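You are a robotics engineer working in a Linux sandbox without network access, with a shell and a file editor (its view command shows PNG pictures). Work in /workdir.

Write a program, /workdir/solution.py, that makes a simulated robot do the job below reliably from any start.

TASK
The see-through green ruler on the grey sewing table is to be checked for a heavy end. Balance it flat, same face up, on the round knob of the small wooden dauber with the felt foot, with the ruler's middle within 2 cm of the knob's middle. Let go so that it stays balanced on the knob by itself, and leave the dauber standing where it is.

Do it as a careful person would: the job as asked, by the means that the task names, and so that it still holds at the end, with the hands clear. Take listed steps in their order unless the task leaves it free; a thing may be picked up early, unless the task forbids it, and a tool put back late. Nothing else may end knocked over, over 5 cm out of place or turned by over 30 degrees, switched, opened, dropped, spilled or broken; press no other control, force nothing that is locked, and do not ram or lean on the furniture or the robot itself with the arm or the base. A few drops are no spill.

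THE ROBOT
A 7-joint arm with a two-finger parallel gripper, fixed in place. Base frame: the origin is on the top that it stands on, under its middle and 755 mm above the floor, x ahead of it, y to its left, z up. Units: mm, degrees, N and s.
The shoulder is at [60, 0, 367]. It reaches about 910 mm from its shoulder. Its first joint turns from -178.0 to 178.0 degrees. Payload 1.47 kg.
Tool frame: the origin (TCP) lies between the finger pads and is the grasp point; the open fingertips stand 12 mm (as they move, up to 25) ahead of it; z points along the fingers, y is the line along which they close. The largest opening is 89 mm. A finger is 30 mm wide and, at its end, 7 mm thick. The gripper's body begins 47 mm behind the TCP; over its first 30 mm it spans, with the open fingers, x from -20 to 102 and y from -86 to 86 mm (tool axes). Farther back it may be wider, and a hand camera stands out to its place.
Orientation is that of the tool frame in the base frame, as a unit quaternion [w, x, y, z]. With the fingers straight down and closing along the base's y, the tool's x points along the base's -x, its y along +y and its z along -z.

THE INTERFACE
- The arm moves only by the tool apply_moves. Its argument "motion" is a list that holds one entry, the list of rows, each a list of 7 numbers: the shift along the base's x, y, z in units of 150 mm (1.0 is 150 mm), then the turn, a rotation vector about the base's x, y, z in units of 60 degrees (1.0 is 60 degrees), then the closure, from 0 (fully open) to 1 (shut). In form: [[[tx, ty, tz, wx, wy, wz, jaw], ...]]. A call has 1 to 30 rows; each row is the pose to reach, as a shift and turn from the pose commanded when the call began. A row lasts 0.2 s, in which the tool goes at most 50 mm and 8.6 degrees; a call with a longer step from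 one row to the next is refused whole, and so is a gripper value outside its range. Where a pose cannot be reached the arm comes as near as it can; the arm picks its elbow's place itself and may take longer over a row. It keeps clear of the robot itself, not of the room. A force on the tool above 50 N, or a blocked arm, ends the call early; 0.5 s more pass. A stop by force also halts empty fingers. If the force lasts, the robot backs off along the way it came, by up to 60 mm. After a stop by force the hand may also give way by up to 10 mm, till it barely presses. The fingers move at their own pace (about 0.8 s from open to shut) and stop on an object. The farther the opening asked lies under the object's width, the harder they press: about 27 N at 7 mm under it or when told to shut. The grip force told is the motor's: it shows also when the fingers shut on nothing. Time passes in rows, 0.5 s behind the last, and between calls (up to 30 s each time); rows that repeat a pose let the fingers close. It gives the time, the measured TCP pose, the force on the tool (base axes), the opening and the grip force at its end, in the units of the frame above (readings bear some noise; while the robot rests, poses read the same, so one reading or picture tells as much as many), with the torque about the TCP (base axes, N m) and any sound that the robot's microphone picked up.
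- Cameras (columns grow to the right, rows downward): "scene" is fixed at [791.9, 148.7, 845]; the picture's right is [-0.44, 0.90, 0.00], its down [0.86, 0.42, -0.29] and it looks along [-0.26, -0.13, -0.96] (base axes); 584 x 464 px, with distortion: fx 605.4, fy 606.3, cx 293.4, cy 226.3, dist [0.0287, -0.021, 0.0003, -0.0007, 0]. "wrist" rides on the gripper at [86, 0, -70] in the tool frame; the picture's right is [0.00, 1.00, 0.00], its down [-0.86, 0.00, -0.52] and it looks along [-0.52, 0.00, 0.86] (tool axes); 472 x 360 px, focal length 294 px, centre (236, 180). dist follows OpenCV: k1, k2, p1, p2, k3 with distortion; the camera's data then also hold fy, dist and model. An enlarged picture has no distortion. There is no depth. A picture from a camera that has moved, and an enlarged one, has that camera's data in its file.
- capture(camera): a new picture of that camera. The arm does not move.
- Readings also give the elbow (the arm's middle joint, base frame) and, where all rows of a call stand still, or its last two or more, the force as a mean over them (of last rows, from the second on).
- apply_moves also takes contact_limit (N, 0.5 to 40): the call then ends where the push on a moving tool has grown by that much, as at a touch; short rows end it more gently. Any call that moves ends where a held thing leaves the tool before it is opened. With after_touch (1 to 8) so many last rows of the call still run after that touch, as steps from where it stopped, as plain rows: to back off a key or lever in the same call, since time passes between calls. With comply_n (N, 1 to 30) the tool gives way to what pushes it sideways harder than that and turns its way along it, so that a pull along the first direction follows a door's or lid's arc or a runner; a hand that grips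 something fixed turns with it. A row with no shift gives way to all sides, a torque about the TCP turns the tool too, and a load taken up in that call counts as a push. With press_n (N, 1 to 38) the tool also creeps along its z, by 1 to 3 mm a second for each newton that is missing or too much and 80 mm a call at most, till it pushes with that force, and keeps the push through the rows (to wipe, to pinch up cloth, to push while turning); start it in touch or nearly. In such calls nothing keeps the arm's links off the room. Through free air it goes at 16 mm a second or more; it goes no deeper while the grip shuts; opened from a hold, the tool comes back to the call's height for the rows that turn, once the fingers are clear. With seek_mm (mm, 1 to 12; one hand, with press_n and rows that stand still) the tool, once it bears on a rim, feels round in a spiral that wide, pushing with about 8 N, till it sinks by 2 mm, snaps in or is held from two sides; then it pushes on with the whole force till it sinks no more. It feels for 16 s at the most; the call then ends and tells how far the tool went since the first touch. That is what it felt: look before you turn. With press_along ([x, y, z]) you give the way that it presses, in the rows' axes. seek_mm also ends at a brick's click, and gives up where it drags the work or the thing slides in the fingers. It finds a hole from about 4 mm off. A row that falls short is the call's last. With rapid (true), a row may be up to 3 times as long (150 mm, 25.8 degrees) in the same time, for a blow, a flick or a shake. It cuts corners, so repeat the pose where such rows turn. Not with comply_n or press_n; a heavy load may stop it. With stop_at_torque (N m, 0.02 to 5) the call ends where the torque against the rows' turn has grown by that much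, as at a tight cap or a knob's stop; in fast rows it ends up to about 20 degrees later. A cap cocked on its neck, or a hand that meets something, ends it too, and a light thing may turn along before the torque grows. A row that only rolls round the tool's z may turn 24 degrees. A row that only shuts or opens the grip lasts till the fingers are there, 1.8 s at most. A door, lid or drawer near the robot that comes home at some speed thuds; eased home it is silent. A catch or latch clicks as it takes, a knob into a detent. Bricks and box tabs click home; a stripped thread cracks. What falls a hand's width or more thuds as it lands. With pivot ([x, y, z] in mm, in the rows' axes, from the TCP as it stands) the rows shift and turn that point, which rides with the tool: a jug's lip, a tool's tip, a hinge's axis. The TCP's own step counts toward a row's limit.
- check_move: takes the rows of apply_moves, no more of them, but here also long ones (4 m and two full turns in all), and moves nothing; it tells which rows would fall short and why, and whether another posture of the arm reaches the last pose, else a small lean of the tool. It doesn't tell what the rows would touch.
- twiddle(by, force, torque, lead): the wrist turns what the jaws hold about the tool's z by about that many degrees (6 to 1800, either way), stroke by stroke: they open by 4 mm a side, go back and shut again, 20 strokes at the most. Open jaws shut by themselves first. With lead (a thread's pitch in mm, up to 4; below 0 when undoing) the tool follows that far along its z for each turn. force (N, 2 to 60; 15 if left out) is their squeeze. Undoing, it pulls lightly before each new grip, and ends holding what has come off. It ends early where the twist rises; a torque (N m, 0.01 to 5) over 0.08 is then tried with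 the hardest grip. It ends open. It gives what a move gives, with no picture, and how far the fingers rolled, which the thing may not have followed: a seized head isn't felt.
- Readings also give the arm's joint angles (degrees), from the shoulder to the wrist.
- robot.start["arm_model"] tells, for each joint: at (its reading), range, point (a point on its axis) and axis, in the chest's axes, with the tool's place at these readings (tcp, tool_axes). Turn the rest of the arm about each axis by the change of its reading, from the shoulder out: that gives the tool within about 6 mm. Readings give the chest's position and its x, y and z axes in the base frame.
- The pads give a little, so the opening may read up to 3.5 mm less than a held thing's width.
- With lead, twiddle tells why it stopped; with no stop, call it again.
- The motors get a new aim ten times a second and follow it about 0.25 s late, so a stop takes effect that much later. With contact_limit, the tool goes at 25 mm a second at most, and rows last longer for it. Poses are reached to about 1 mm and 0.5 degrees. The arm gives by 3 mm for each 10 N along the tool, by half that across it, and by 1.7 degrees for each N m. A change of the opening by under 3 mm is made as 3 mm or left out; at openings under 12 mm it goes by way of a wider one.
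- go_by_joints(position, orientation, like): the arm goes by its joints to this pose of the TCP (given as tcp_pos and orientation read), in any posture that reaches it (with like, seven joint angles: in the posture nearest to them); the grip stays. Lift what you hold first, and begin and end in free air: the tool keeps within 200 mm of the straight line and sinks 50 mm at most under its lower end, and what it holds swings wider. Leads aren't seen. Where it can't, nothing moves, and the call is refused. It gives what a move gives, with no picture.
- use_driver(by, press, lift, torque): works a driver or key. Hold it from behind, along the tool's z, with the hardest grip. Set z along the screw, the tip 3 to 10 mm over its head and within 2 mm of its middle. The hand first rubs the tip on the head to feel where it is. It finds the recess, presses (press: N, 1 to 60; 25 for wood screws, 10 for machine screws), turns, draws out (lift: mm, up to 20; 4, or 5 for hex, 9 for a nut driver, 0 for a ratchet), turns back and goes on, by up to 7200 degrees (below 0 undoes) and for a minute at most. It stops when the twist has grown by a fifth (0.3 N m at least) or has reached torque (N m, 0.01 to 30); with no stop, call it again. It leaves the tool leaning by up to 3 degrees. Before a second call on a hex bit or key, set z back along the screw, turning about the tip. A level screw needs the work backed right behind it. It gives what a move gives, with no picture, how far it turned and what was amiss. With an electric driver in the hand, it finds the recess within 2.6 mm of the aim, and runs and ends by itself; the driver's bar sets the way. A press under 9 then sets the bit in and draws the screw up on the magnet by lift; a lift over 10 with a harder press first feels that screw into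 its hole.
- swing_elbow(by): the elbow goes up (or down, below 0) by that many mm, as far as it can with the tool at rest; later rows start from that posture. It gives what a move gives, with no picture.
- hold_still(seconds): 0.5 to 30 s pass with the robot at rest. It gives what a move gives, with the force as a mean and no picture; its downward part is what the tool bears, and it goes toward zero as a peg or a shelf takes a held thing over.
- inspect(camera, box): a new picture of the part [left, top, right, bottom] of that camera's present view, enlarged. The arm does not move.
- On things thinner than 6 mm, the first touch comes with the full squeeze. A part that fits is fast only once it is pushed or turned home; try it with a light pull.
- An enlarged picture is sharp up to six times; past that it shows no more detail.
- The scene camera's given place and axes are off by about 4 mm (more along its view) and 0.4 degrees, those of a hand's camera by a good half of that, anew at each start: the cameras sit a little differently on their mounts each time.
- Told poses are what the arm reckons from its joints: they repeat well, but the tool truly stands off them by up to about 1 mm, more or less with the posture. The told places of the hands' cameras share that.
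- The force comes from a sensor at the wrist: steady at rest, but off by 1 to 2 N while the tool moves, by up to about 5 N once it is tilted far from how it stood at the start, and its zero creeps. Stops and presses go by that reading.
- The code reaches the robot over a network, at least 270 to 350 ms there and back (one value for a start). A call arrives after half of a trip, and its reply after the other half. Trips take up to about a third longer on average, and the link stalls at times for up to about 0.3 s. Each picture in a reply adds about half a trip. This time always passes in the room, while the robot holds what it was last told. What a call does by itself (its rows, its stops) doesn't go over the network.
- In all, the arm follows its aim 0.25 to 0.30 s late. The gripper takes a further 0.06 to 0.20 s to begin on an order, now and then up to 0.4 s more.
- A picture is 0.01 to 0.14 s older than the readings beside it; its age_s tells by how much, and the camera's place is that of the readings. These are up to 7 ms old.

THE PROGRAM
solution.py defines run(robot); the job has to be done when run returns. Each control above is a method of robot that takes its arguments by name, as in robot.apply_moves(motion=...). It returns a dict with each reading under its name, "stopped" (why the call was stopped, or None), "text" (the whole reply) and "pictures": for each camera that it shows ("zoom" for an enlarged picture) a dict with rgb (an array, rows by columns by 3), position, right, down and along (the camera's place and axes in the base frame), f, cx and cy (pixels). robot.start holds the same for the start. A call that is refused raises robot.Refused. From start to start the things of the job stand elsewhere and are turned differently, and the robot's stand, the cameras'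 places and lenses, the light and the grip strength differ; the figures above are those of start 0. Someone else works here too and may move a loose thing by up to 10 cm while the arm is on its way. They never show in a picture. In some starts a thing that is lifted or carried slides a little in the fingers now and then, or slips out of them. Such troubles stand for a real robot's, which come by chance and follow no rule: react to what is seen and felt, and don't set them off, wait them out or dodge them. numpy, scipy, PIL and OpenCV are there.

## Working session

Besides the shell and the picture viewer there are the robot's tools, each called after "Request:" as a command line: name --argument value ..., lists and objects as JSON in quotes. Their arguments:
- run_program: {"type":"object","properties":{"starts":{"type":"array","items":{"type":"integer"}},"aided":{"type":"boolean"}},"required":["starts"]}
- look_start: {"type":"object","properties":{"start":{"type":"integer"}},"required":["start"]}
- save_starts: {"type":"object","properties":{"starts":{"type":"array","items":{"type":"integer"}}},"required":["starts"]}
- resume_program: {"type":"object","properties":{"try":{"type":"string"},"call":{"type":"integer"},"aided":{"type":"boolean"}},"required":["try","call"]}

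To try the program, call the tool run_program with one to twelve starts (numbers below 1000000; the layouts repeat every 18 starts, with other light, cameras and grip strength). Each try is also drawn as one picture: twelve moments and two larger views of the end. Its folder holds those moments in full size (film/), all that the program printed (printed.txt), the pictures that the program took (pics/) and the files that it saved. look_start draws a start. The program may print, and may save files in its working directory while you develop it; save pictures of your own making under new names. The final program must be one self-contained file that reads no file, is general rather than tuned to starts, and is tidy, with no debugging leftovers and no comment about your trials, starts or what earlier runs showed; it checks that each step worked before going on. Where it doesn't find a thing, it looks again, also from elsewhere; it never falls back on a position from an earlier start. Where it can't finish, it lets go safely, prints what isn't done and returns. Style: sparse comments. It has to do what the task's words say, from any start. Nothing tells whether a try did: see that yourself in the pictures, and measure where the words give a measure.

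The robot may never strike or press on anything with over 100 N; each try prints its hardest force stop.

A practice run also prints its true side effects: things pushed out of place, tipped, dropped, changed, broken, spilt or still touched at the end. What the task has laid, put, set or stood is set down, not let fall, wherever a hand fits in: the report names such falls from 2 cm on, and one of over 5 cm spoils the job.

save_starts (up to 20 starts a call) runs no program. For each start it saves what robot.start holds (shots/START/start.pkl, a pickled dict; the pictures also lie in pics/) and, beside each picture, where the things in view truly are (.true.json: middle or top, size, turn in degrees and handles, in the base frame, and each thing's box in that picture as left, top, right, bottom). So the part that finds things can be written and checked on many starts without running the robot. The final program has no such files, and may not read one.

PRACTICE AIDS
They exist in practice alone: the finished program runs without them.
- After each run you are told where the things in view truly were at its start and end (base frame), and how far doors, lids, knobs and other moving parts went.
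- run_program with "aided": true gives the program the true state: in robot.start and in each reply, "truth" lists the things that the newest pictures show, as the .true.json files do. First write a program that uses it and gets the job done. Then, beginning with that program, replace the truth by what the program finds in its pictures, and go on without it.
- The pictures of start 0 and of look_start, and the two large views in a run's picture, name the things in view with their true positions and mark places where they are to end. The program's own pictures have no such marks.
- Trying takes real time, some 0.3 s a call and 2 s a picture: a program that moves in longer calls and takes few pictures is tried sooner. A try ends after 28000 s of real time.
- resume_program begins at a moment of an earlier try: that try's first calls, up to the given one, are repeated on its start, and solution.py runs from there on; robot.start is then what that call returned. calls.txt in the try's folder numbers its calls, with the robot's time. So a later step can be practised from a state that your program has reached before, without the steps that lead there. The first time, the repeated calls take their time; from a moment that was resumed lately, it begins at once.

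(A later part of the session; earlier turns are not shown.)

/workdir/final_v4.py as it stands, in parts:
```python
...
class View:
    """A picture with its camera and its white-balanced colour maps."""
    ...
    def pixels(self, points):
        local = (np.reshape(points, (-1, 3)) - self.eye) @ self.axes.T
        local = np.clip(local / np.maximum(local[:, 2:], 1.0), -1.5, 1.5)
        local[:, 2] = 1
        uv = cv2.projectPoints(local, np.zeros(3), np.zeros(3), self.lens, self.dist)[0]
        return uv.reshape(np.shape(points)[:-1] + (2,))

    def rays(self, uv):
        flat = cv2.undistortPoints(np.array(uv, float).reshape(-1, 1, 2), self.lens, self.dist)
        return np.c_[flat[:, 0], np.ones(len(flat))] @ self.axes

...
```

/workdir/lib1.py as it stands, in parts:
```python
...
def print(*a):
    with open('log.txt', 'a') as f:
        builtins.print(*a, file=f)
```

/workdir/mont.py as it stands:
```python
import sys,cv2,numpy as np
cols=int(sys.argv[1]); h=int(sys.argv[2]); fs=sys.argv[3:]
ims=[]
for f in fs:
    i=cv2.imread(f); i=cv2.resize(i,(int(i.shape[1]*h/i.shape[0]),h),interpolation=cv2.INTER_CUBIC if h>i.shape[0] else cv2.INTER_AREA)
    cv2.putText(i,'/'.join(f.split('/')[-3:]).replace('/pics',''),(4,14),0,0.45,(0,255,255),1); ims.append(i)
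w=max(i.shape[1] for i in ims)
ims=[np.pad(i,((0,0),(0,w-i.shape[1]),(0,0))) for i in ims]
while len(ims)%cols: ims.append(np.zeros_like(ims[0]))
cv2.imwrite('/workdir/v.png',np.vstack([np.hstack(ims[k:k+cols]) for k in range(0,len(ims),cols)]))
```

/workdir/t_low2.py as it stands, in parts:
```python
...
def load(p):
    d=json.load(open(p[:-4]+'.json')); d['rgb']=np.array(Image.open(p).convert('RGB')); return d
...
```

```bash
cd /workdir && cp final_v4.py solution.py && head -14 runs/027_start232/log.txt | cut -c1-260; grep -n "force\|block" runs/027_start232/log.txt | cut -c1-260; echo; for d in runs/0{1,2}*/; do if [ -f $d/log.txt ]; then echo "$d $(sed -n 1p $d/log.txt | cut -c1-150)"; fi; done | tail -45
```

```text
   move 1.6 [409.9 -96.6 357. ] err [ -22.4    0.9 -117.3] F [-0.3 -0.9 -0.2] w 88.7 el [ 60. 149. 624.] q [-74. -36.  51. 148.  36.  63. 136.] stopped in row 5: the force on the tool passed its 
   move 3.2 [575.  -96.6 357. ] err [-173.5   -5.  -117.2] F [ 0.3 -1.5  0.1] w 88.7 el [ 77. 130. 634.] q [-79. -31.  54. 144.  35.  64. 147.] stopped in row 4: the force on the tool passed its 
   move 5.8 [575. 100. 357.] err [ 0.1 -0.2  1. ] F [-0.6 -0.6 -0.3] w 88.7 el [148. 168. 596.] q [-102.  -39.   86.   98.   46.   88.  174.]  
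   swing 12.8 [693.1 145.4 162. ] err [0.2 0.5 0.3] F [-0.9 -1.6 -0.4] w 88.7 el [275. 163. 492.] q [  47.   60.  -65.   84.   80.   79. -110.]  
   swing 15.6 [746.  210.1  77. ] err [ 0.4 -1.1 -0.3] F [-0.3 -2.1  0.2] w 88.7 el [295. 155. 464.] q [ 40.  63. -39.  76.  72.  46. -76.]  
survey [779.4 249.9 -38. ] 0.9 [779.4 248.9 -38. ] 92.7 Lane(edge=array([667.40100098, 249.90986633, -38.03551945]), heading=np.float64(90.0), room=82)
   swing 18.6 [721.2 -47.3  79. ] err [-0.3  0.4 -0.2] F [-1.  -1.2 -0.5] w 88.7 el [346.  54. 431.] q [  20.   72.  -58.   68.   82.   83. -125.]  
sight [727.8 -43.2 -33.1] 82.1 0.1 [20 20] [10 10] 1.0
      print 199.63354
      fingers 0
      print 199.63354
GRIP
   move 20.9 [727.8 -43.2  16.9] err [ 0.  -0.7  0.6] F [-0.9 -1.9 -0.1] w 64.8 el [353.  42. 396.] q [  16.   78.  -54.   63.   83.   78. -125.]  
   move 23.2 [727.8 -43.2 -21.1] err [ 0.2 -0.1 -0.1] F [-0.9 -1.5 -0.4] w 64.8 el [355.  36. 370.] q [  15.   83.  -54.   59.   86.   76. -125.]  
1:   move 1.6 [409.9 -96.6 357. ] err [ -22.4    0.9 -117.3] F [-0.3 -0.9 -0.2] w 88.7 el [ 60. 149. 624.] q [-74. -36.  51. 148.  36.  63. 136.] stopped in row 5: the force on the tool passed its 
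2:   move 3.2 [575.  -96.6 357. ] err [-173.5   -5.  -117.2] F [ 0.3 -1.5  0.1] w 88.7 el [ 77. 130. 634.] q [-79. -31.  54. 144.  35.  64. 147.] stopped in row 4: the force on the tool passed its 
26:   move 42.5 [754.8 -45.1 -49.5] err [ 0.3 -0.1 15.2] F [ 0.7 -0.9  1.4] w 64.8 el [332. 119. 386.] q [ 30.  79. -42.  77.  66.  23.  -8.] stopped in row 18: the force on the tool changed b 
40:   move 64.1 [702.6 -25.2 -47.1] err [0.1 0.  9.4] F [-1.3 -1.4  0.2] w 65.3 el [353.  52. 375.] q [  18.   82.  -52.   64.   84.   76. -134.] stopped in row 20: the force on the tool changed b 
52:   move 82.9 [779.7 249.3  23. ] err [-0.3  0.2  4.2] F [-0.5 -1.9  0.4] w 50.0 el [312. 158. 374.] q [ 40.  82. -52.  54.  85.  53. -68.] stopped in row 10: the force on the tool changed b 

runs/015_start9/    move 1.9 [ 512.  -229.5  357. ] err [-0.4 -0.3  0. ] F [-0.2  0.1 -0.3] w 88.8 el [120. -31. 657.] q [-24.   3.  -3. 105.   0.  72. 152.]  
runs/016_start0/    move 1.6 [ 521.5 -120.9  357. ] err [-0.3  0.4  0.5] F [-0.2 -0.1  0. ] w 88.7 el [ 95. -10. 662.] q [-15.  -3.  -0. 112.   0.  71. 165.]  
runs/016_start5/    move 2.2 [432.2 321.6 357. ] err [-0.5 -0.3 -0.5] F [ 0.   0.  -0.3] w 89.0 el [100.  36. 660.] q [  34.    0.    8.  108.   -0.   72. -138.]  
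runs/017_start0/    move 1.8 [ 521.5 -120.9  357. ] err [0.  0.7 0.2] F [-0.1 -0.4 -0.3] w 88.7 el [ 95. -10. 662.] q [-15.  -3.  -0. 112.   0.  71. 165.]  
runs/017_start5/    move 2.0 [432.2 321.6 357. ] err [-0.6  0.2 -0.4] F [-0.1  0.2 -0.6] w 89.0 el [101.  36. 660.] q [  34.    0.    8.  108.   -0.   72. -138.]  
runs/018_start0/    move 1.9 [ 521.5 -120.9  357. ] err [ 0.   0.6 -0.1] F [-0.6 -0.3 -0.1] w 88.7 el [ 96. -10. 662.] q [-15.  -3.  -0. 112.   0.  71. 165.]  
runs/018_start15/    move 2.1 [ 531.3 -184.   357. ] err [-0.3  0.3  0. ] F [ 0.5 -0.1  0. ] w 88.8 el [122. -22. 657.] q [-10.   3. -12. 105.   1.  72. 158.]  
runs/018_start7/    move 2.5 [558.3  79.7 357. ] err [-0.7  0.8 -0.3] F [ 0.  -0.1 -0.1] w 88.7 el [131. -31. 654.] q [ -65.    9.   79.  106.  -10.   73. -163.]  
runs/019_start0/    move 1.6 [ 521.5 -120.9  357. ] err [-0.4  1.   0.4] F [-0.3 -0.3 -0.1] w 88.7 el [ 95.  -9. 662.] q [-15.  -3.  -0. 112.   0.  71. 165.]  
runs/019_start15/    move 1.7 [ 531.3 -184.   357. ] err [ 0.   0.3 -0.4] F [ 0.2 -0.2  0. ] w 88.8 el [122. -22. 657.] q [-10.   3. -12. 105.   1.  72. 158.]  
runs/019_start7/    move 2.0 [558.3  79.7 357. ] err [-0.4 -0.5  0.3] F [ 0.  -0.5  0. ] w 88.7 el [131. -31. 655.] q [ -65.    9.   79.  106.  -10.   73. -163.]  
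runs/020_start0/    move 1.7 [ 521.5 -120.9  357. ] err [ 0.3  0.4 -0.3] F [-0.1 -0.2  0. ] w 88.7 el [ 96. -10. 662.] q [-15.  -3.  -0. 112.   0.  71. 165.]  
runs/020_start15/    move 1.8 [ 531.3 -184.   357. ] err [-0.5  0.1 -0.4] F [ 0.2  0.  -0.1] w 88.8 el [122. -22. 657.] q [-10.   3. -12. 105.   1.  72. 158.]  
runs/020_start7/    move 2.1 [558.3  79.7 357. ] err [-0.5 -0.8 -0.3] F [-0.1 -0.4 -0.2] w 88.7 el [131. -31. 655.] q [ -65.    9.   79.  106.  -10.   73. -163.]  
runs/021_start108/    move 1.9 [613.8 262.8 357. ] err [-0.7  0.2 -0.6] F [ 0.2  0.4 -0.5] w 88.7 el [239.  34. 603.] q [   1.   29.   35.   74.  -16.   82. -145.]  
runs/021_start111/    move 1.8 [535.  170.6 357. ] err [-0.8  0.6 -0.2] F [ 0.2 -0.1  0. ] w 88.8 el [126.   8. 657.] q [ -35.    4.   57.  106.   -4.   72. -157.]  
runs/021_start116/    move 1.8 [491.9 -32.6 357. ] err [-0.7 -0.2  0.2] F [-0.1  0.   0.1] w 88.7 el [132. 209. 566.] q [  84.   52. -115.  117.   45.   91.  137.]  
runs/021_start118/    move 1.6 [491.1  34.3 357. ] err [-0.5  0.5 -0.2] F [ 0.2  0.2 -0.2] w 88.8 el [  85. -138.  630.] q [  81.  -31.  -62.  119.  -28.   78. -151.]  
runs/021_start119/    move 1.9 [250.2 281.1 357. ] err [0.1 0.2 0.3] F [-0.2  0.  -0.3] w 88.7 el [  1. -76. 649.] q [  54.  -29.    3.  135.    2.   74. -124.]  
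runs/021_start120/    move 1.7 [400.7 124.6 357. ] err [-0.3  0.3  0.2] F [ 0.1 -0.2  0.1] w 88.7 el [  38. -123.  637.] q [  66.  -32.  -36.  132.  -19.   76. -141.]  
runs/021_start122/    move 1.9 [558.5  73.9 357. ] err [ 0.1  0.3 -0.1] F [-0.3 -0.2  0.1] w 88.8 el [143. -75. 643.] q [ -70.   19.   88.  105.  -20.   75. -156.]  
runs/021_start124/    move 1.7 [ 502.7 -248.3  357. ] err [0.2 0.7 0.3] F [-0.3  0.  -0.1] w 88.8 el [123. -27. 657.] q [  0.   4. -32. 105.   2.  72. 148.]  
runs/022_start109/    move 2.0 [559.1  75.8 357. ] err [-0.9  0.6  0.5] F [-0.1  0.2  0. ] w 88.9 el [143. -74. 643.] q [ -70.   19.   89.  105.  -20.   75. -156.]  
runs/022_start110/    move 1.8 [558.7 -73.  357. ] err [-0.6  0.  -0.5] F [-0.2 -0.2  0. ] w 88.8 el [123.  -5. 658.] q [ 17.   2. -26. 106.   1.  72. 171.]  
runs/022_start112/    move 1.6 [492.   10.8 357. ] err [ 0.1 -0.3  0.3] F [0.3 0.1 0.2] w 88.9 el [110. 216. 565.] q [  89.   52. -115.  117.   45.   91.  144.]  
runs/022_start113/    move 1.8 [450.1 311.  357. ] err [-0.2 -0.1 -0.7] F [-0.1  0.  -0.2] w 88.7 el [108.  38. 658.] q [  28.    2.   12.  106.   -0.   72. -140.]  
runs/022_start114/    move 1.8 [ 542.8 -148.5  357. ] err [-0.8  0.4  0. ] F [ 0.2 -0.2 -0.2] w 88.8 el [122. -16. 658.] q [  2.   2. -20. 106.   1.  72. 162.]  
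runs/022_start115/    move 1.6 [523.8 204.8 357. ] err [-0.  -0.3 -0.1] F [ 0.  -0.3 -0.4] w 88.7 el [123.  23. 657.] q [   1.    3.   24.  105.   -1.   72. -154.]  
runs/022_start117/    move 2.0 [359.1 328.2 357. ] err [-0.6 -0.6  0. ] F [ 0.   0.1 -0.1] w 88.8 el [ 62.   8. 665.] q [  43.   -9.    5.  118.    1.   71. -132.]  
runs/022_start121/    move 2.0 [415.3 298.8 357. ] err [-0.3 -0.5  0.5] F [-0.1  0.3 -0.1] w 88.8 el [ 78.  20. 663.] q [  34.   -5.    7.  114.    1.   71. -139.]  
runs/022_start123/    move 2.0 [ 475.6 -294.2  357. ] err [-0.6  0.1 -0.4] F [-0.1  0.  -0.4] w 88.8 el [120. -37. 656.] q [-15.   4. -22. 104.   2.  72. 143.]  
runs/022_start125/    move 1.6 [ 397.1 -282.   357. ] err [-0.4  0.4 -0.1] F [ 0.   0.2 -0.1] w 88.7 el [ 64.   1. 665.] q [-45. -10.   4. 119.   1.  71. 138.]  
runs/023_start0/    move 1.7 [ 521.5 -120.9  357. ] err [0.2 0.6 0.4] F [-0.3 -0.3  0.1] w 88.7 el [ 96. -10. 662.] q [-15.  -3.  -0. 112.   0.  71. 165.]  
runs/023_start7/    move 2.1 [558.3  79.7 357. ] err [-0.6  0.3 -0.2] F [ 0.  -0.1 -0.3] w 88.7 el [131. -31. 654.] q [ -65.   10.   79.  106.  -10.   73. -163.]  
runs/024_start109/    move 1.9 [559.1  75.8 357. ] err [-0.4  0.5  0.7] F [ 0.2 -0.5  0. ] w 88.9 el [144. -74. 643.] q [ -70.   20.   88.  105.  -20.   75. -156.]  
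runs/024_start113/    move 1.8 [450.1 311.  357. ] err [-0.2 -0.1 -0.7] F [-0.1  0.  -0.2] w 88.7 el [108.  38. 658.] q [  28.    2.   12.  106.   -0.   72. -140.]  
runs/024_start124/    move 1.7 [ 502.7 -248.3  357. ] err [ 0.2  1.  -0.2] F [-0.2  0.2 -0.1] w 88.8 el [123. -27. 657.] q [  0.   4. -32. 105.   2.  72. 148.]  
runs/024_start130/    move 1.8 [ 549.2 -124.1  357. ] err [-0.1  0.7  0.4] F [ 0.2  0.  -0.2] w 88.7 el [202. 141. 587.] q [-120.  -43.   81.  102.   42.   87.  134.]  
runs/024_start131/    move 2.0 [ 551.7 -112.9  357. ] err [-0.3  0.4  0.1] F [ 0.4 -0.2 -0.6] w 88.7 el [123. -11. 658.] q [  9.   2. -23. 106.   1.  72. 166.]  
runs/024_start133/    move 2.0 [528.9 -38.1 357. ] err [-0.6  0.4 -0.4] F [ 0.1 -0.2  0.1] w 88.8 el [  97. -132.  631.] q [  84.  -28.  -75.  112.  -28.   78. -162.]  
runs/024_start139/    move 1.9 [371.7 305.  357. ] err [-0.7  0.2 -0.2] F [ 0.3 -0.3  0. ] w 88.8 el [ 56.   3. 665.] q [  40.  -10.    6.  119.    1.   71. -135.]  
runs/024_start141/    move 1.6 [472.1 267.  357. ] err [-0.3 -0.2 -0.3] F [ 0.1  0.1 -0.5] w 88.7 el [103.  29. 660.] q [  20.   -0.   14.  108.    0.   72. -146.]  
runs/024_start142/    move 1.8 [557.3  85.4 357. ] err [-0.3  0.3 -0.1] F [ 0.  -0.8  0.3] w 88.8 el [147. -76. 642.] q [ -68.   20.   89.  105.  -21.   76. -154.]  
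runs/024_start4/    move 2.0 [514.5 223.9 357. ] err [-0.1 -0.2  0.3] F [ 0.   0.  -0.3] w 88.7 el [123.  25. 657.] q [   0.    3.   28.  105.   -2.   72. -152.]  
runs/027_start232/    move 1.6 [409.9 -96.6 357. ] err [ -22.4    0.9 -117.3] F [-0.3 -0.9 -0.2] w 88.7 el [ 60. 149. 624.] q [-74. -36.  51. 148.  36.  63. 136.] stoppe
```

Request:
look_start --start 232

```text
t: 0.0
tcp_pos: [379.9, -96.6, 182.4]
orientation: [0.001, 0.0, 1.0, 0.0]
wrist_force: [0.0, 0.0, 0.0]
ft_torque: [0.0, 0.0, 0.0]
gripper_width: 88.7
finger_force: 0.0
joint angles: [-81.7, -25.5, 68.5, 153.5, 36.5, 42.4, 136.1]
elbow: [93.0, 115.0, 640.2]
chest position: [0.1, -0.1, 366.9]
chest axes: [[1.0, -0.0002, 0.0], [0.0002, 1.0, 0.0], [0.0, 0.0, 1.0]]
pictures: runs/028_start232/pics/000_scene.png, runs/028_start232/pics/000_wrist.png
```

View /workdir/runs/028_start232/pics/000_scene.png

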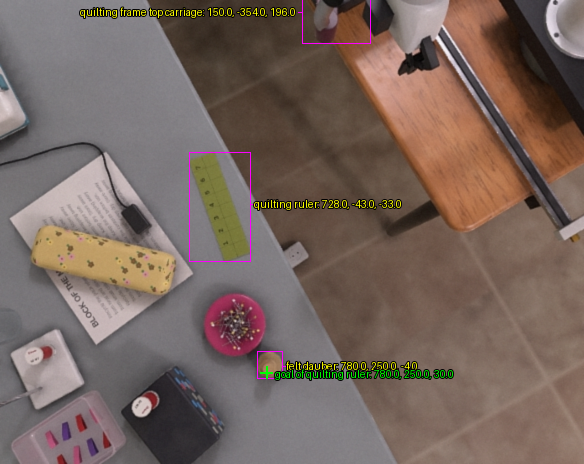

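View /workdir/runs/028_start232/pics/000_wrist.png

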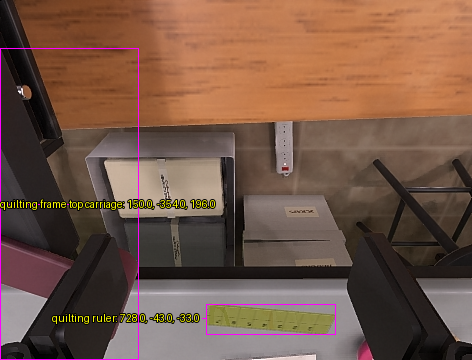

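```bash
cd /workdir && ls shots | tr '\n' ' '; python3 - <<'EOF'
import pickle,glob,os,numpy as np,json
for n in sorted(int(x) for x in os.listdir('shots') if x.isdigit()):
    s=pickle.load(open(f'shots/{n}/start.pkl','rb'))
    print(n,n%18,np.round(s['tcp_pos']),np.round(s['joint angles']),np.round(s['elbow']))
EOF
```

```text
0 1 10 11 12 13 14 15 16 17 18 19 2 20 21 22 23 24 25 26 27 28 29 3 30 31 32 33 34 35 4 5 6 7 8 9 0 0 [ 492. -121.  265.] [-15.   0.  -0. 128.   0.  52. 164.] [111. -14. 660.]
1 1 [338. 357. 265.] [  46.    1.    6.  126.   -0.   53. -128.] [ 96.  45. 659.]
2 2 [517. 134. 254.] [ -54.   21.   75.  121.  -25.   56. -145.] [170. -66. 636.]
3 3 [ 513. -150.  212.] [  1.  11. -19. 125.   5.  45. 158.] [164. -16. 645.]
4 4 [484. 224. 236.] [   1.    9.   28.  122.   -6.   49. -148.] [153.  26. 648.]
5 5 [402. 322. 196.] [  36.   11.    7.  127.   -2.   42. -135.] [142.  68. 645.]
6 6 [ 481. -208.  208.] [  8.  12. -35. 126.   9.  45. 147.] [165. -15. 645.]
7 7 [528.  80. 176.] [ -48.   27.   59.  125.  -33.   45. -147.] [198. -84. 617.]
8 8 [534.   6. 181.] [ -53.   23.   55.  126.  -27.   44. -160.] [180. -87. 625.]
9 9 [ 482. -230.  248.] [-26.   8.  -3. 122.   0.  51. 151.] [140. -41. 651.]
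10 10 [488. 218. 229.] [  -1.   10.   29.  123.   -7.   48. -148.] [158.  24. 647.]
11 11 [ 423. -312.  198.] [-25.  12. -16. 125.   5.  43. 136.] [155. -61. 642.]
12 12 [582. 269. 179.] [   4.   35.   28.   98.  -20.   52. -140.] [266.  38. 579.]
13 13 [ 519. -124.  212.] [-122.  -48.   96.  121.   54.   66.  127.] [222. 162. 557.]
14 14 [ 499. -190.  178.] [ 16.  19. -40. 125.  18.  42. 144.] [196.   4. 632.]
15 15 [ 501. -184.  245.] [-11.   7. -12. 122.   2.  50. 156.] [145. -28. 651.]
16 16 [ 487. -219.  249.] [-22.   7.  -6. 122.   1.  51. 152.] [141. -37. 651.]
17 17 [ 505. -176.  180.] [ 18.  18. -41. 125.  18.  42. 145.] [195.   8. 632.]
18 0 [574. 284. 180.] [   7.   35.   26.   98.  -18.   52. -139.] [261.  49. 581.]
19 1 [ 466. -260.  198.] [ -1.  15. -32. 124.  11.  44. 139.] [178. -31. 639.]
20 2 [ 374. -272.  242.] [-44.  -4.   3. 136.   0.  48. 139.] [ 87. -22. 663.]
21 3 [ 450. -287.  172.] [-16.  17. -21. 124.  10.  40. 137.] [183. -54. 633.]
22 4 [ 411. -296.  224.] [-26.   6. -14. 128.   2.  46. 138.] [128. -48. 653.]
23 5 [528. -76. 234.] [ 16.   8. -26. 124.   5.  49. 167.] [153.   3. 650.]
24 6 [580. 273. 211.] [   2.   33.   31.   96.  -20.   56. -140.] [256.  35. 588.]
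25 7 [ 410. -342.  178.] [-34.  16. -11. 123.   5.  41. 132.] [164. -81. 634.]
26 8 [341. 288. 173.] [  40.    3.    6.  142.   -0.   35. -134.] [109.  47. 657.]
27 9 [ 350. -342.  230.] [-47.   4.  -2. 130.   0.  47. 130.] [106. -54. 656.]
28 10 [533.  41. 207.] [ -62.   28.   70.  124.  -35.   52. -150.] [ 177. -113.  616.]
29 11 [301. 366. 190.] [  51.    6.    6.  134.   -1.   39. -122.] [109.  69. 652.]
30 12 [505. -94. 221.] [ 24.   7. -36. 129.   6.  45. 164.] [143.   3. 653.]
31 13 [340. 274. 247.] [  39.   -8.    6.  140.    1.   48. -136.] [ 64.  10. 665.]
32 14 [533.  -9. 207.] [-25.  42.  39.  87. 151. -62.  21.] [280. -66. 557.]
33 15 [638.  56. 234.] [ -40.   42.   59.   95.  -39.   66. -151.] [ 255. -104.  567.]
34 16 [ 439. -305.  253.] [-18.   9. -21. 120.   4.  52. 138.] [141. -47. 649.]
35 17 [428. 285. 160.] [  20.   15.   17.  129.   -7.   37. -137.] [172.  58. 637.]
```

```bash
cd /workdir && python3 mont.py 3 464 shots/9/pics/000_scene.png shots/25/pics/000_scene.png shots/27/pics/000_scene.png shots/20/pics/000_wrist.png shots/27/pics/000_wrist.png shots/25/pics/000_wrist.png 2>&1 | tail -2; ls shots/9/pics; python3 - <<'EOF'
import json,glob
seen={}
for n in (9,25,27,20,16,7):
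    for f in glob.glob(f'/workdir/shots/{n}/pics/*.true.json'):
        d=json.load(open(f))
        things=d if isinstance(d,list) else d.get('things',d)
        for t in things:
            if 'frame' in t.get('name','') or 'machine' in t.get('name',''):
                seen.setdefault((n,t['name']),t)
for k,t in seen.items():
    if k[0] in (9,27): print(k[0],json.dumps(t)[:330])
EOF
```

```text
000_scene.json
000_scene.png
000_scene.true.json
000_wrist.json
000_wrist.png
000_wrist.true.json
9 {"name": "quilting frame top carriage", "centre": [100.0, -354.0, 196.0], "handles": [[-246.0, -198.0, 397.0], [-239.0, -488.0, 391.0]], "moves": "slides", "axis": [-1.0, -0.04, 0.0], "now": 0.0, "shut_open": [0.0, 240.0], "box": [295, 0, 472, 42]}
27 {"name": "quilting frame back left clamp tab", "centre": [242.0, -241.0, 175.0], "handles": [[242.0, -231.0, 175.0]], "moves": "turns", "axis": [1.0, 0.04, 0.0], "pivot": [243.0, -255.0, 175.0], "now": -0.0, "shut_open": [0.0, 70.0]}
27 {"name": "quilting frame back left machine clamp", "centre": [243.0, -250.0, 154.0], "handles": [[243.0, -249.0, 157.0]], "moves": "slides", "axis": [0.04, -1.0, 0.0], "now": 0.0, "shut_open": [0.0, 50.0]}
27 {"name": "quilting frame back right clamp tab", "centre": [251.0, -481.0, 175.0], "handles": [[251.0, -491.0, 175.0]], "moves": "turns", "axis": [-1.0, -0.04, 0.0], "pivot": [250.0, -467.0, 175.0], "now": -0.0, "shut_open": [0.0, 70.0]}
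27 {"name": "quilting frame back right machine clamp", "centre": [251.0, -472.0, 154.0], "handles": [[251.0, -473.0, 157.0]], "moves": "slides", "axis": [-0.04, 1.0, 0.0], "now": 0.0, "shut_open": [0.0, 50.0]}
27 {"name": "quilting frame top carriage", "centre": [100.0, -354.0, 196.0], "handles": [[-246.0, -198.0, 397.0], [-239.0, -488.0, 391.0]], "moves": "slides", "axis": [-1.0, -0.04, 0.0], "now": 0.0, "shut_open": [0.0, 240.0], "box": [0, 0, 472, 349]}
27 {"name": "quilting frame lower carriage", "centre": [-34.0, -390.0, 53.0], "handles": [[-306.0, -380.0, 67.0]], "moves": "slides", "axis": [0.04, -1.0, 0.0], "now": 0.0, "shut_open": [-420.0, 340.0]}
```

View /workdir/v.png

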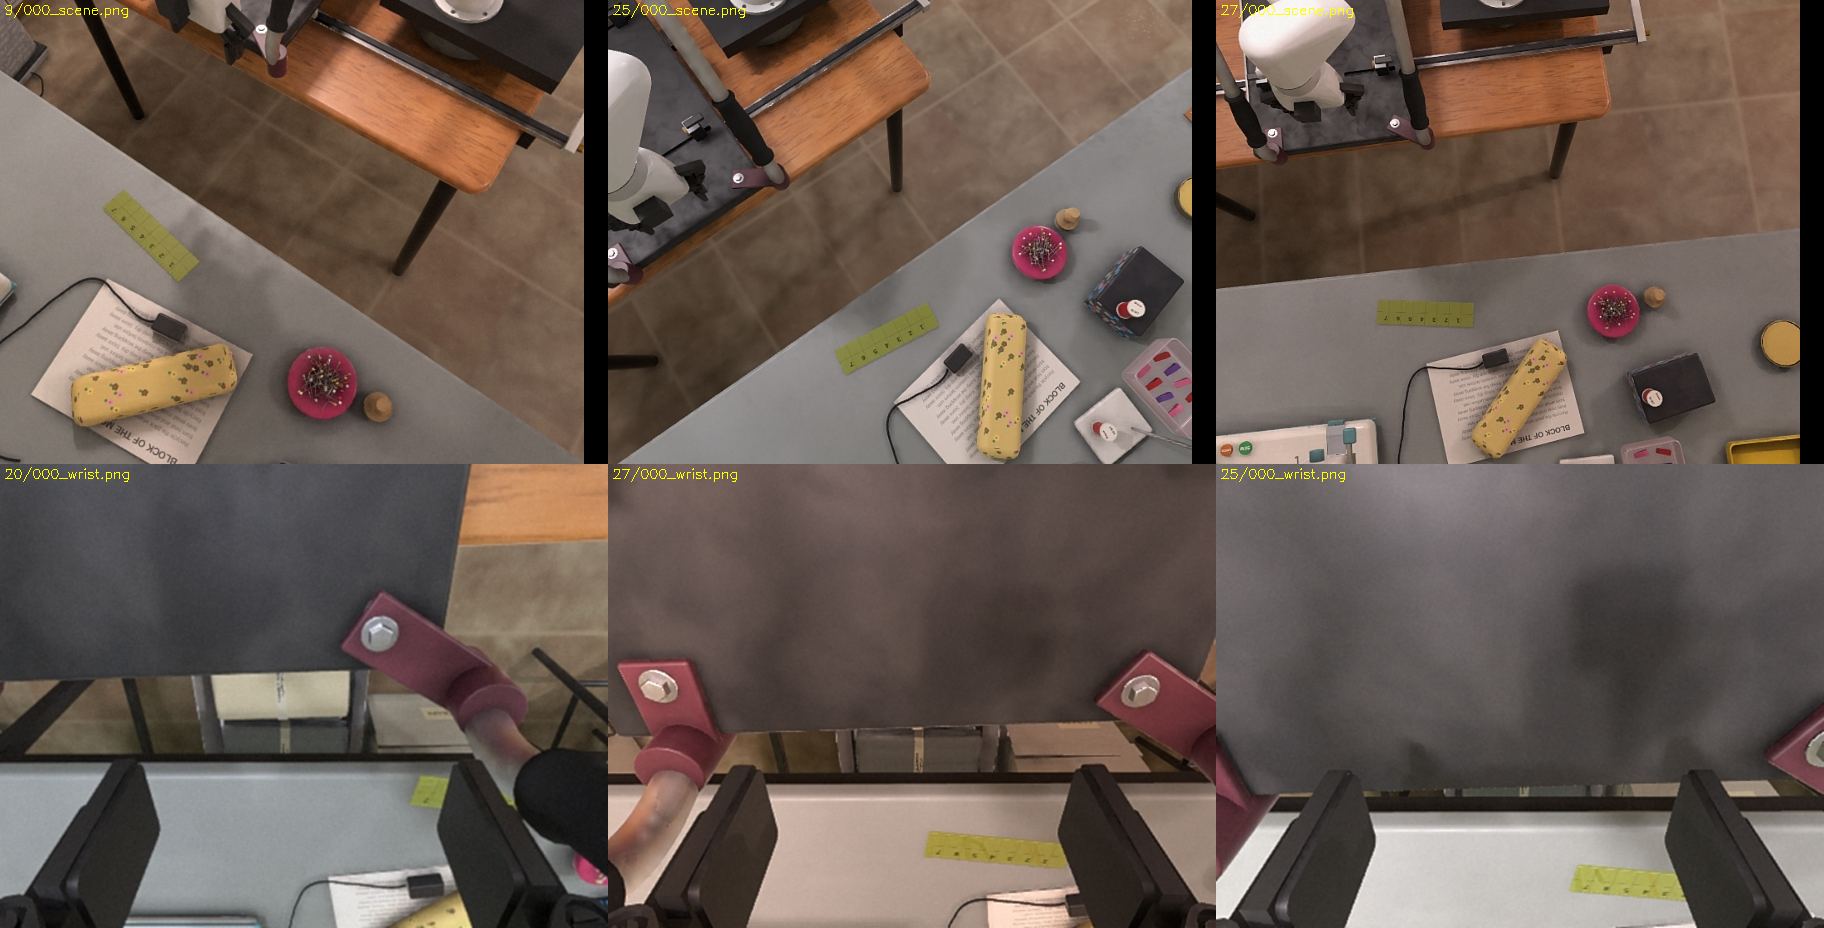

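```bash
cd /workdir && python3 - <<'EOF'
import pickle,numpy as np,cv2,os
tiles=[]
for n in range(36):
    s=pickle.load(open(f'shots/{n}/start.pkl','rb'))
    p=s['pictures']['scene']
    im=cv2.cvtColor(np.array(p['rgb']),cv2.COLOR_RGB2BGR)[:232].copy()
    cv2.putText(im,f"{n} {np.round(p['position']).astype(int)}",(4,225),0,0.6,(0,255,255),2)
    tiles.append(cv2.resize(im,None,fx=0.6,fy=0.6,interpolation=cv2.INTER_AREA))
cv2.imwrite('v.png',np.vstack([np.hstack(tiles[i:i+4]) for i in range(0,36,4)]))
EOF
```

```text
(no output)
```

View /workdir/v.png

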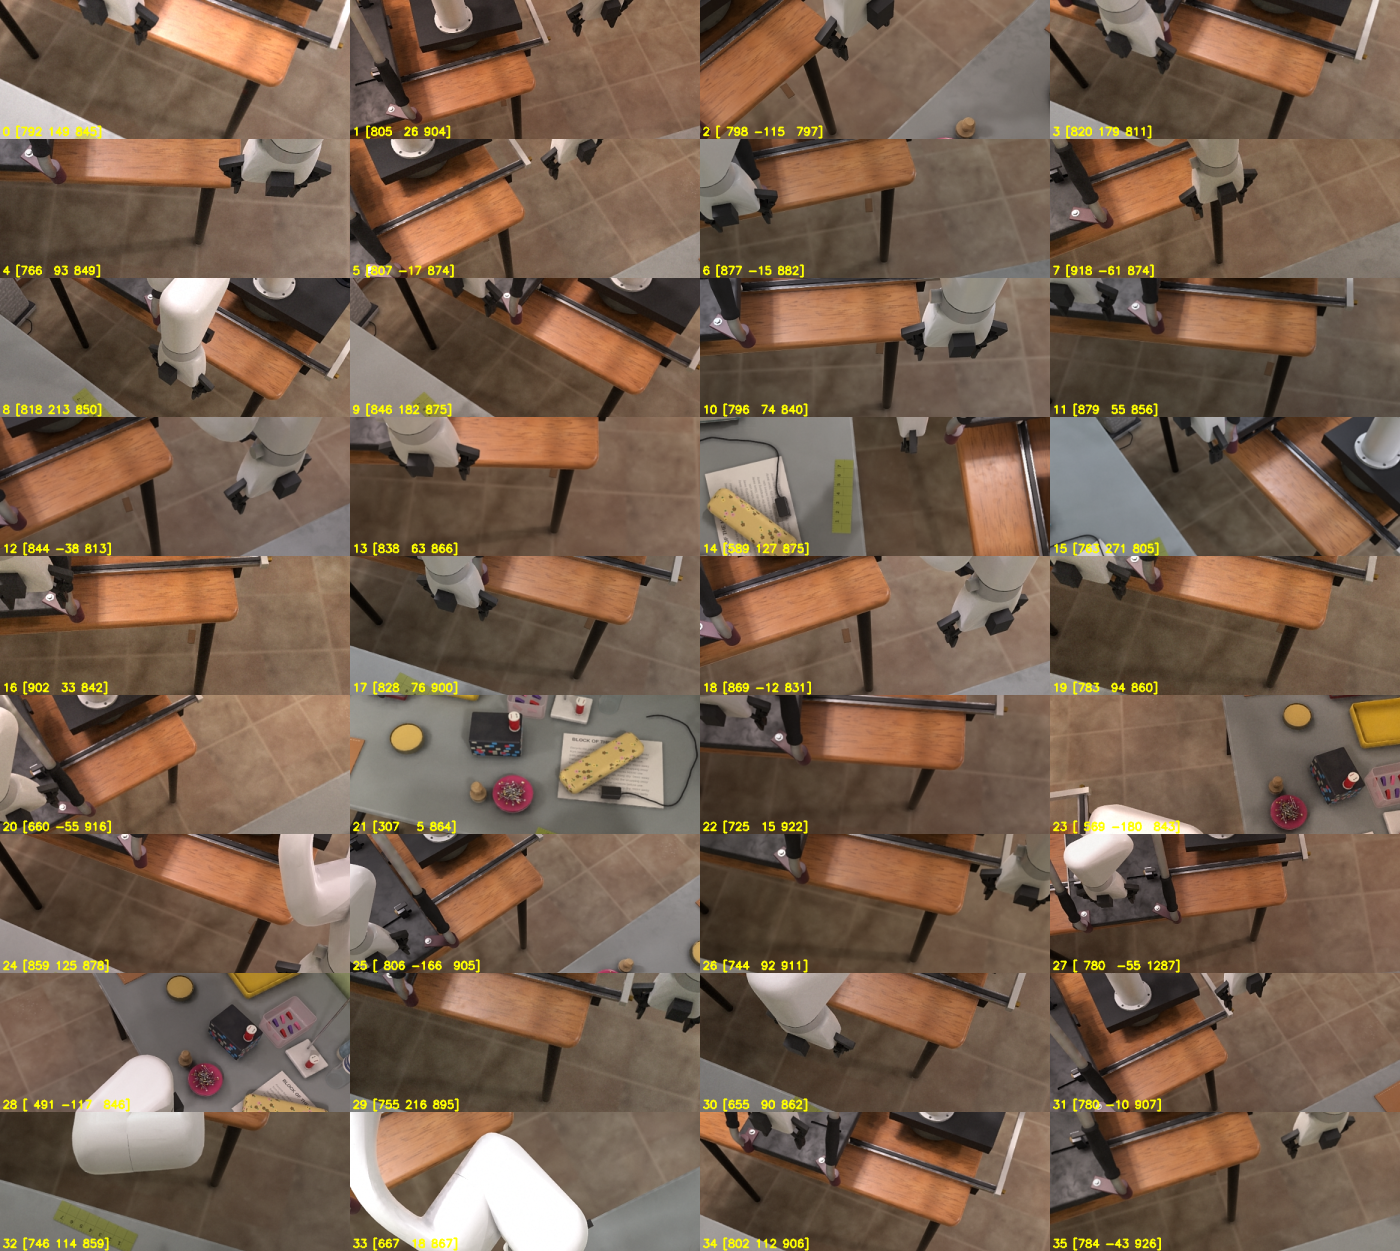

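```bash
cd /workdir && cat > solution.py <<'EOF'
import numpy as np
from scipy.spatial.transform import Rotation
def run(robot):
    robot.apply_moves(motion=[[[0.1*i*0.5,0.1*i*1.2,0.1*i*0.7,0,0,0,0] for i in range(1,11)]])
    for tcp,z in (((450,200,420),(-0.25,-0.95,0.1)),((640,60,430),(-0.7,-0.7,0.1)),((560,120,330),(-0.45,-0.88,0.25))):
        z=np.array(z,float); z/=np.linalg.norm(z)
        y=np.cross(z,[0,0,1]); y/=np.linalg.norm(y); x=np.cross(y,z)
        q=np.roll(Rotation.from_matrix(np.c_[x,y,z]).as_quat(),1)
        try:
            r=robot.go_by_joints(position=list(tcp),orientation=q.tolist())
            print(r['tcp_pos'],r['stopped'])
            robot.capture(camera='wrist')
        except robot.Refused as e: print(e)
EOF
```

```text
(no output)
```

Request:
run_program --starts '[0]'

```text
start 0: the program ran to its end; ended at 9 s after 5 calls; force stops 0; side effects: none; picture: runs/029_start0/film.png
truly, at the start (base frame, mm): quilting ruler middle [680.0, -95.0, -33.0], turned -98.0 degrees; felt dauber middle [730.0, 250.0, -4.0], turned -90.0 degrees; power adapter middle [820.0, -90.0, -20.0], turned -80.0 degrees
truly, at the end (base frame, mm): quilting ruler middle [680.0, -95.0, -33.0], turned -98.0 degrees; felt dauber middle [730.0, 250.0, -4.0], turned -90.0 degrees
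[450.1, 199.9, 419.8] None
it found no way there; nothing moved
it found no way there; nothing moved
```

```bash
cd /workdir && cp final_v4.py solution.py; ls runs | tail -2; ls runs/029_start0/pics
```

```text
028_start232
029_start0
000_scene.json
000_scene.png
000_wrist.json
000_wrist.png
004_wrist.json
004_wrist.png
```

View /workdir/runs/029_start0/pics/004_wrist.png

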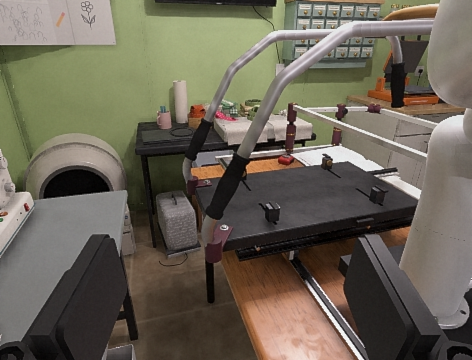

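```bash
cd /workdir && cat runs/029_start0/pics/004_wrist.json
```

```text
{"position": [470.2, 276.0, 499.2], "right": [-0.9662, 0.2575, 0.0008], "down": [0.1095, 0.4137, -0.9038], "along": [-0.233, -0.8733, -0.428], "f": 294.4, "cx": 236.0, "cy": 180.0, "age_s": 0.052}
```

```bash
cd /workdir && cat > bar.py <<'EOF'
import json,pickle,numpy as np,cv2,importlib.util
spec=importlib.util.spec_from_file_location('s','final_v4.py'); S=importlib.util.module_from_spec(spec); spec.loader.exec_module(S)
from PIL import Image
p=json.load(open('runs/029_start0/pics/004_wrist.json')); p['rgb']=np.array(Image.open('runs/029_start0/pics/004_wrist.png').convert('RGB'))
w=S.View(p)
sc=S.View(pickle.load(open('shots/27/start.pkl','rb'))['pictures']['scene'])
# scene 27: centre line of left bar
left_scene=np.array([(211,140),(207,125),(200,100),(193,72),(186,35),(181,2)],float)
r=sc.rays(left_scene)
left=np.array([(213,252),(209,222),(214,210),(240,160),(280,82),(345,30),(430,26)],float)
for uv in left:
    d=w.rays([uv])[0]
    best=None
    for t in np.arange(300,800,1.0):
        P=w.eye+t*d
        px=sc.pixels(P[None])[0]
        f=np.polyfit(left_scene[:,1],left_scene[:,0],1)
        e=abs(np.polyval(f,px[1])-px[0])
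        if best is None or e<best[0]: best=(e,P,px)
    print(uv,np.round(best[1]),np.round(best[2]),round(best[0],1))
right=np.array([(192,185),(188,160),(207,122),(232,70),(278,35)],float)
rs=np.array([(56,152),(45,143),(30,118),(18,95),(3,60)],float)
for uv in right:
    d=w.rays([uv])[0]; best=None
    for t in np.arange(500,1100,1.0):
        P=w.eye+t*d; px=sc.pixels(P[None])[0]
        f=np.polyfit(rs[:,1],rs[:,0],1); e=abs(np.polyval(f,px[1])-px[0])
        if best is None or e<best[0]: best=(e,P,px)
    print('R',uv,np.round(best[1]),np.round(best[2]),round(best[0],1))
EOF
python3 bar.py
```

```text
[213. 252.] [ 395. -174.  129.] [211. 144.] 0.0
[209. 222.] [ 401. -169.  202.] [208. 134.] 0.1
[214. 210.] [ 391. -169.  226.] [206. 125.] 0.1
[240. 160.] [ 343. -170.  316.] [196.  78.] 0.0
[280.  82.] [ 279. -171.  440.] [179.   2.] 0.3
[345.  30.] [ 171. -180.  514.] [157. -99.] 0.3
[430.  26.] [ -14. -203.  522.] [ 131. -219.] 0.2
R [192. 185.] [ 398. -467.  133.] [ 56. 159.] 0.1
R [188. 160.] [ 406. -446.  217.] [ 50. 149.] 0.2
R [207. 122.] [ 350. -453.  312.] [22. 99.] 0.2
R [232.  70.] [ 283. -461.  434.] [-20.  24.] 0.1
R [278.  35.] [ 149. -508.  511.] [-84. -92.] 0.3
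```

Request:
save_starts --starts '[300,301,302,303,304,305,306,307,308,309,310,311,312,313,314,315,316,317,318,319]'

```text
shots/300: start.pkl, pics/000_scene.true.json, pics/000_wrist.true.json
shots/301: start.pkl, pics/000_scene.true.json, pics/000_wrist.true.json
shots/302: start.pkl, pics/000_scene.true.json, pics/000_wrist.true.json
shots/303: start.pkl, pics/000_scene.true.json, pics/000_wrist.true.json
shots/304: start.pkl, pics/000_scene.true.json, pics/000_wrist.true.json
shots/305: start.pkl, pics/000_scene.true.json, pics/000_wrist.true.json
shots/306: start.pkl, pics/000_scene.true.json, pics/000_wrist.true.json
shots/307: start.pkl, pics/000_scene.true.json, pics/000_wrist.true.json
shots/308: start.pkl, pics/000_scene.true.json, pics/000_wrist.true.json
shots/309: start.pkl, pics/000_scene.true.json, pics/000_wrist.true.json
shots/310: start.pkl, pics/000_scene.true.json, pics/000_wrist.true.json
shots/311: start.pkl, pics/000_scene.true.json, pics/000_wrist.true.json
shots/312: start.pkl, pics/000_scene.true.json, pics/000_wrist.true.json
shots/313: start.pkl, pics/000_scene.true.json, pics/000_wrist.true.json
shots/314: start.pkl, pics/000_scene.true.json, pics/000_wrist.true.json
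shots/315: start.pkl, pics/000_scene.true.json, pics/000_wrist.true.json
shots/316: start.pkl, pics/000_scene.true.json, pics/000_wrist.true.json
shots/317: start.pkl, pics/000_scene.true.json, pics/000_wrist.true.json
shots/318: start.pkl, pics/000_scene.true.json, pics/000_wrist.true.json
shots/319: start.pkl, pics/000_scene.true.json, pics/000_wrist.true.json
```

Request:
save_starts --starts '[322,328,329,331,337,340,346,347,349,355,358,364,365,367,373,376,382,383,385,391]'

```text
shots/322: start.pkl, pics/000_scene.true.json, pics/000_wrist.true.json
shots/328: start.pkl, pics/000_scene.true.json, pics/000_wrist.true.json
shots/329: start.pkl, pics/000_scene.true.json, pics/000_wrist.true.json
shots/331: start.pkl, pics/000_scene.true.json, pics/000_wrist.true.json
shots/337: start.pkl, pics/000_scene.true.json, pics/000_wrist.true.json
shots/340: start.pkl, pics/000_scene.true.json, pics/000_wrist.true.json
shots/346: start.pkl, pics/000_scene.true.json, pics/000_wrist.true.json
shots/347: start.pkl, pics/000_scene.true.json, pics/000_wrist.true.json
shots/349: start.pkl, pics/000_scene.true.json, pics/000_wrist.true.json
shots/355: start.pkl, pics/000_scene.true.json, pics/000_wrist.true.json
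shots/358: start.pkl, pics/000_scene.true.json, pics/000_wrist.true.json
shots/364: start.pkl, pics/000_scene.true.json, pics/000_wrist.true.json
shots/365: start.pkl, pics/000_scene.true.json, pics/000_wrist.true.json
shots/367: start.pkl, pics/000_scene.true.json, pics/000_wrist.true.json
shots/373: start.pkl, pics/000_scene.true.json, pics/000_wrist.true.json
shots/376: start.pkl, pics/000_scene.true.json, pics/000_wrist.true.json
shots/382: start.pkl, pics/000_scene.true.json, pics/000_wrist.true.json
shots/383: start.pkl, pics/000_scene.true.json, pics/000_wrist.true.json
shots/385: start.pkl, pics/000_scene.true.json, pics/000_wrist.true.json
shots/391: start.pkl, pics/000_scene.true.json, pics/000_wrist.true.json
```

```bash
cd /workdir && cat > clear.py <<'EOF'
import pickle,os,numpy as np
L=np.array([(395,-172,129),(401,-170,202),(343,-172,316),(279,-175,440),(171,-180,514),(-14,-190,522)],float)
def dense(P): return np.vstack([np.linspace(a,b,30) for a,b in zip(P,P[1:])])
def bars(n):
    off=np.array([50 if n%18 in (4,5,7,13,16) else 0,-50 if n%18==15 else 0,0])
    return np.vstack([dense(L),dense(L+(8,-288,0))])+off
def boxes(open_):
    k=86 if open_ else 66; f=55 if open_ else 25
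    return [((-15,-f,-12),(15,f,47)),((-20,-k,47),(20,k,100)),((-38,-66,85),(38,66,150)),((-102,-25,47),(-20,25,100)),((-45,-45,150),(45,45,300))]
def gap(n,tcp,open_=True):
    B=bars(n)-tcp
    return min(np.linalg.norm(np.maximum(np.maximum(np.array(lo)-B,B-np.array(hi)),0),axis=1).min() for lo,hi in boxes(open_))-15
def path(n,pts,open_):
    return min(gap(n,p,open_) for a,b in zip(pts,pts[1:]) for p in np.linspace(a,b,12))
if __name__=='__main__':
    S={int(x):pickle.load(open(f'shots/{x}/start.pkl','rb')) for x in os.listdir('shots') if x.isdigit()}
    T={n:np.array(s['tcp_pos']) for n,s in S.items()}; T[232]=np.array([379.9,-96.6,182.4]); T[125]=np.array([367,-282,220.])
    for n,t in sorted(T.items()):
        old=[t,np.array([t[0]+15,t[1],380]),np.array([max(t[0]+15,560),t[1],380])]
        g=path(n,old,True)
        if g<45: print(n,n%18,np.round(t),'start %.0f old %.0f slim %.0f'%(gap(n,t),g,path(n,old,False)), np.round(S[n]['elbow']) if n in S else '')
    R=np.array([np.hypot(*t[:2]) for t in T.values()]); A=np.array([np.degrees(np.arctan2(t[1],t[0])) for t in T.values()])
    print(np.round(np.sort(R))); print(np.round(np.sort(A)))
EOF
python3 clear.py
```

```text
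0 0 [ 492. -121.  265.] start 32 old 32 slim 32 [111. -14. 660.]
3 3 [ 513. -150.  212.] start 20 old 20 slim 20 [164. -16. 645.]
6 6 [ 481. -208.  208.] start -2 old -2 slim -2 [165. -15. 645.]
9 9 [ 482. -230.  248.] start 25 old 25 slim 25 [140. -41. 651.]
11 11 [ 423. -312.  198.] start 44 old 44 slim 63 [155. -61. 642.]
13 13 [ 519. -124.  212.] start 7 old 7 slim 7 [222. 162. 557.]
14 14 [ 499. -190.  178.] start -8 old -8 slim -8 [196.   4. 632.]
15 15 [ 501. -184.  245.] start 26 old 26 slim 26 [145. -28. 651.]
16 16 [ 487. -219.  249.] start 6 old 6 slim 6 [141. -37. 651.]
17 17 [ 505. -176.  180.] start -2 old -2 slim -2 [195.   8. 632.]
19 1 [ 466. -260.  198.] start 45 old 45 slim 48 [178. -31. 639.]
20 2 [ 374. -272.  242.] start -0 old -0 slim 19 [ 87. -22. 663.]
21 3 [ 450. -287.  172.] start 31 old 31 slim 46 [183. -54. 633.]
22 4 [ 411. -296.  224.] start 23 old 23 slim 42 [128. -48. 653.]
25 7 [ 410. -342.  178.] start 16 old 16 slim 36 [164. -81. 634.]
27 9 [ 350. -342.  230.] start 16 old 16 slim 36 [106. -54. 656.]
34 16 [ 439. -305.  253.] start 35 old 35 slim 53 [141. -47. 649.]
125 17 [ 367. -282.  220.] start 9 old 9 slim 28 
232 16 [380. -97. 182.] start -6 old -15 slim -6 
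316 10 [ 367. -268.  263.] start -5 old -5 slim 14 [ 75.  -8. 664.]
318 12 [ 441. -140.  165.] start -9 old -9 slim -9 [170.  80. 632.]
329 5 [456. -77. 165.] start -8 old -8 slim 12 [161. 134. 613.]
331 7 [ 489. -213.  263.] start 1 old 1 slim 1 [135. -35. 653.]
340 16 [ 456. -279.  183.] start 8 old 8 slim 27 [182. -45. 635.]
346 4 [460. -55. 166.] start 14 old 14 slim 34 [153. 142. 612.]
347 5 [ 451. -286.  242.] start 21 old 21 slim 38 [149. -41. 648.]
358 16 [ 496. -107.  219.] start 17 old 17 slim 24 [139.  -2. 654.]
364 4 [ 432. -313.  252.] start 42 old 42 slim 61 [139. -51. 649.]
365 5 [ 489. -213.  182.] start 2 old 1 slim 1 [175. -43. 638.]
383 5 [ 464. -264.  175.] start -7 old -7 slim 12 [176. -57. 635.]
385 7 [ 357. -305.  246.] start 31 old 30 slim 49 [ 90. -30. 662.]
[359. 368. 391. 392. 400. 401. 407. 421. 437. 443. 447. 455. 457. 463.
 463. 463. 463. 463. 463. 463. 470. 471. 473. 488. 490. 490. 492. 495.
 506. 507. 508. 509. 513. 513. 514. 515. 518. 524. 525. 533. 533. 534.
 534. 534. 534. 534. 534. 534. 534. 534. 534. 534. 534. 534. 534. 534.
 534. 534. 534. 534. 534. 534. 534. 534. 534. 534. 534. 534. 535. 640.
 641. 641. 641. 641. 641. 641. 641. 641.]
[-44. -41. -40. -38. -36. -36. -36. -36. -36. -35. -33. -32. -31. -30.
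 -29. -25. -24. -24. -24. -23. -21. -20. -19. -18. -16. -14. -14. -13.
 -12. -11. -10.  -8.  -7.  -4.  -2.  -1.  -1.   1.   4.   5.   6.   6.
   9.  14.  15.  16.  18.  20.  21.  22.  24.  24.  25.  25.  25.  25.
  26.  26.  30.  31.  33.  34.  34.  38.  39.  39.  39.  40.  40.  44.
  46.  47.  47.  48.  48.  50.  51.  52.]
```

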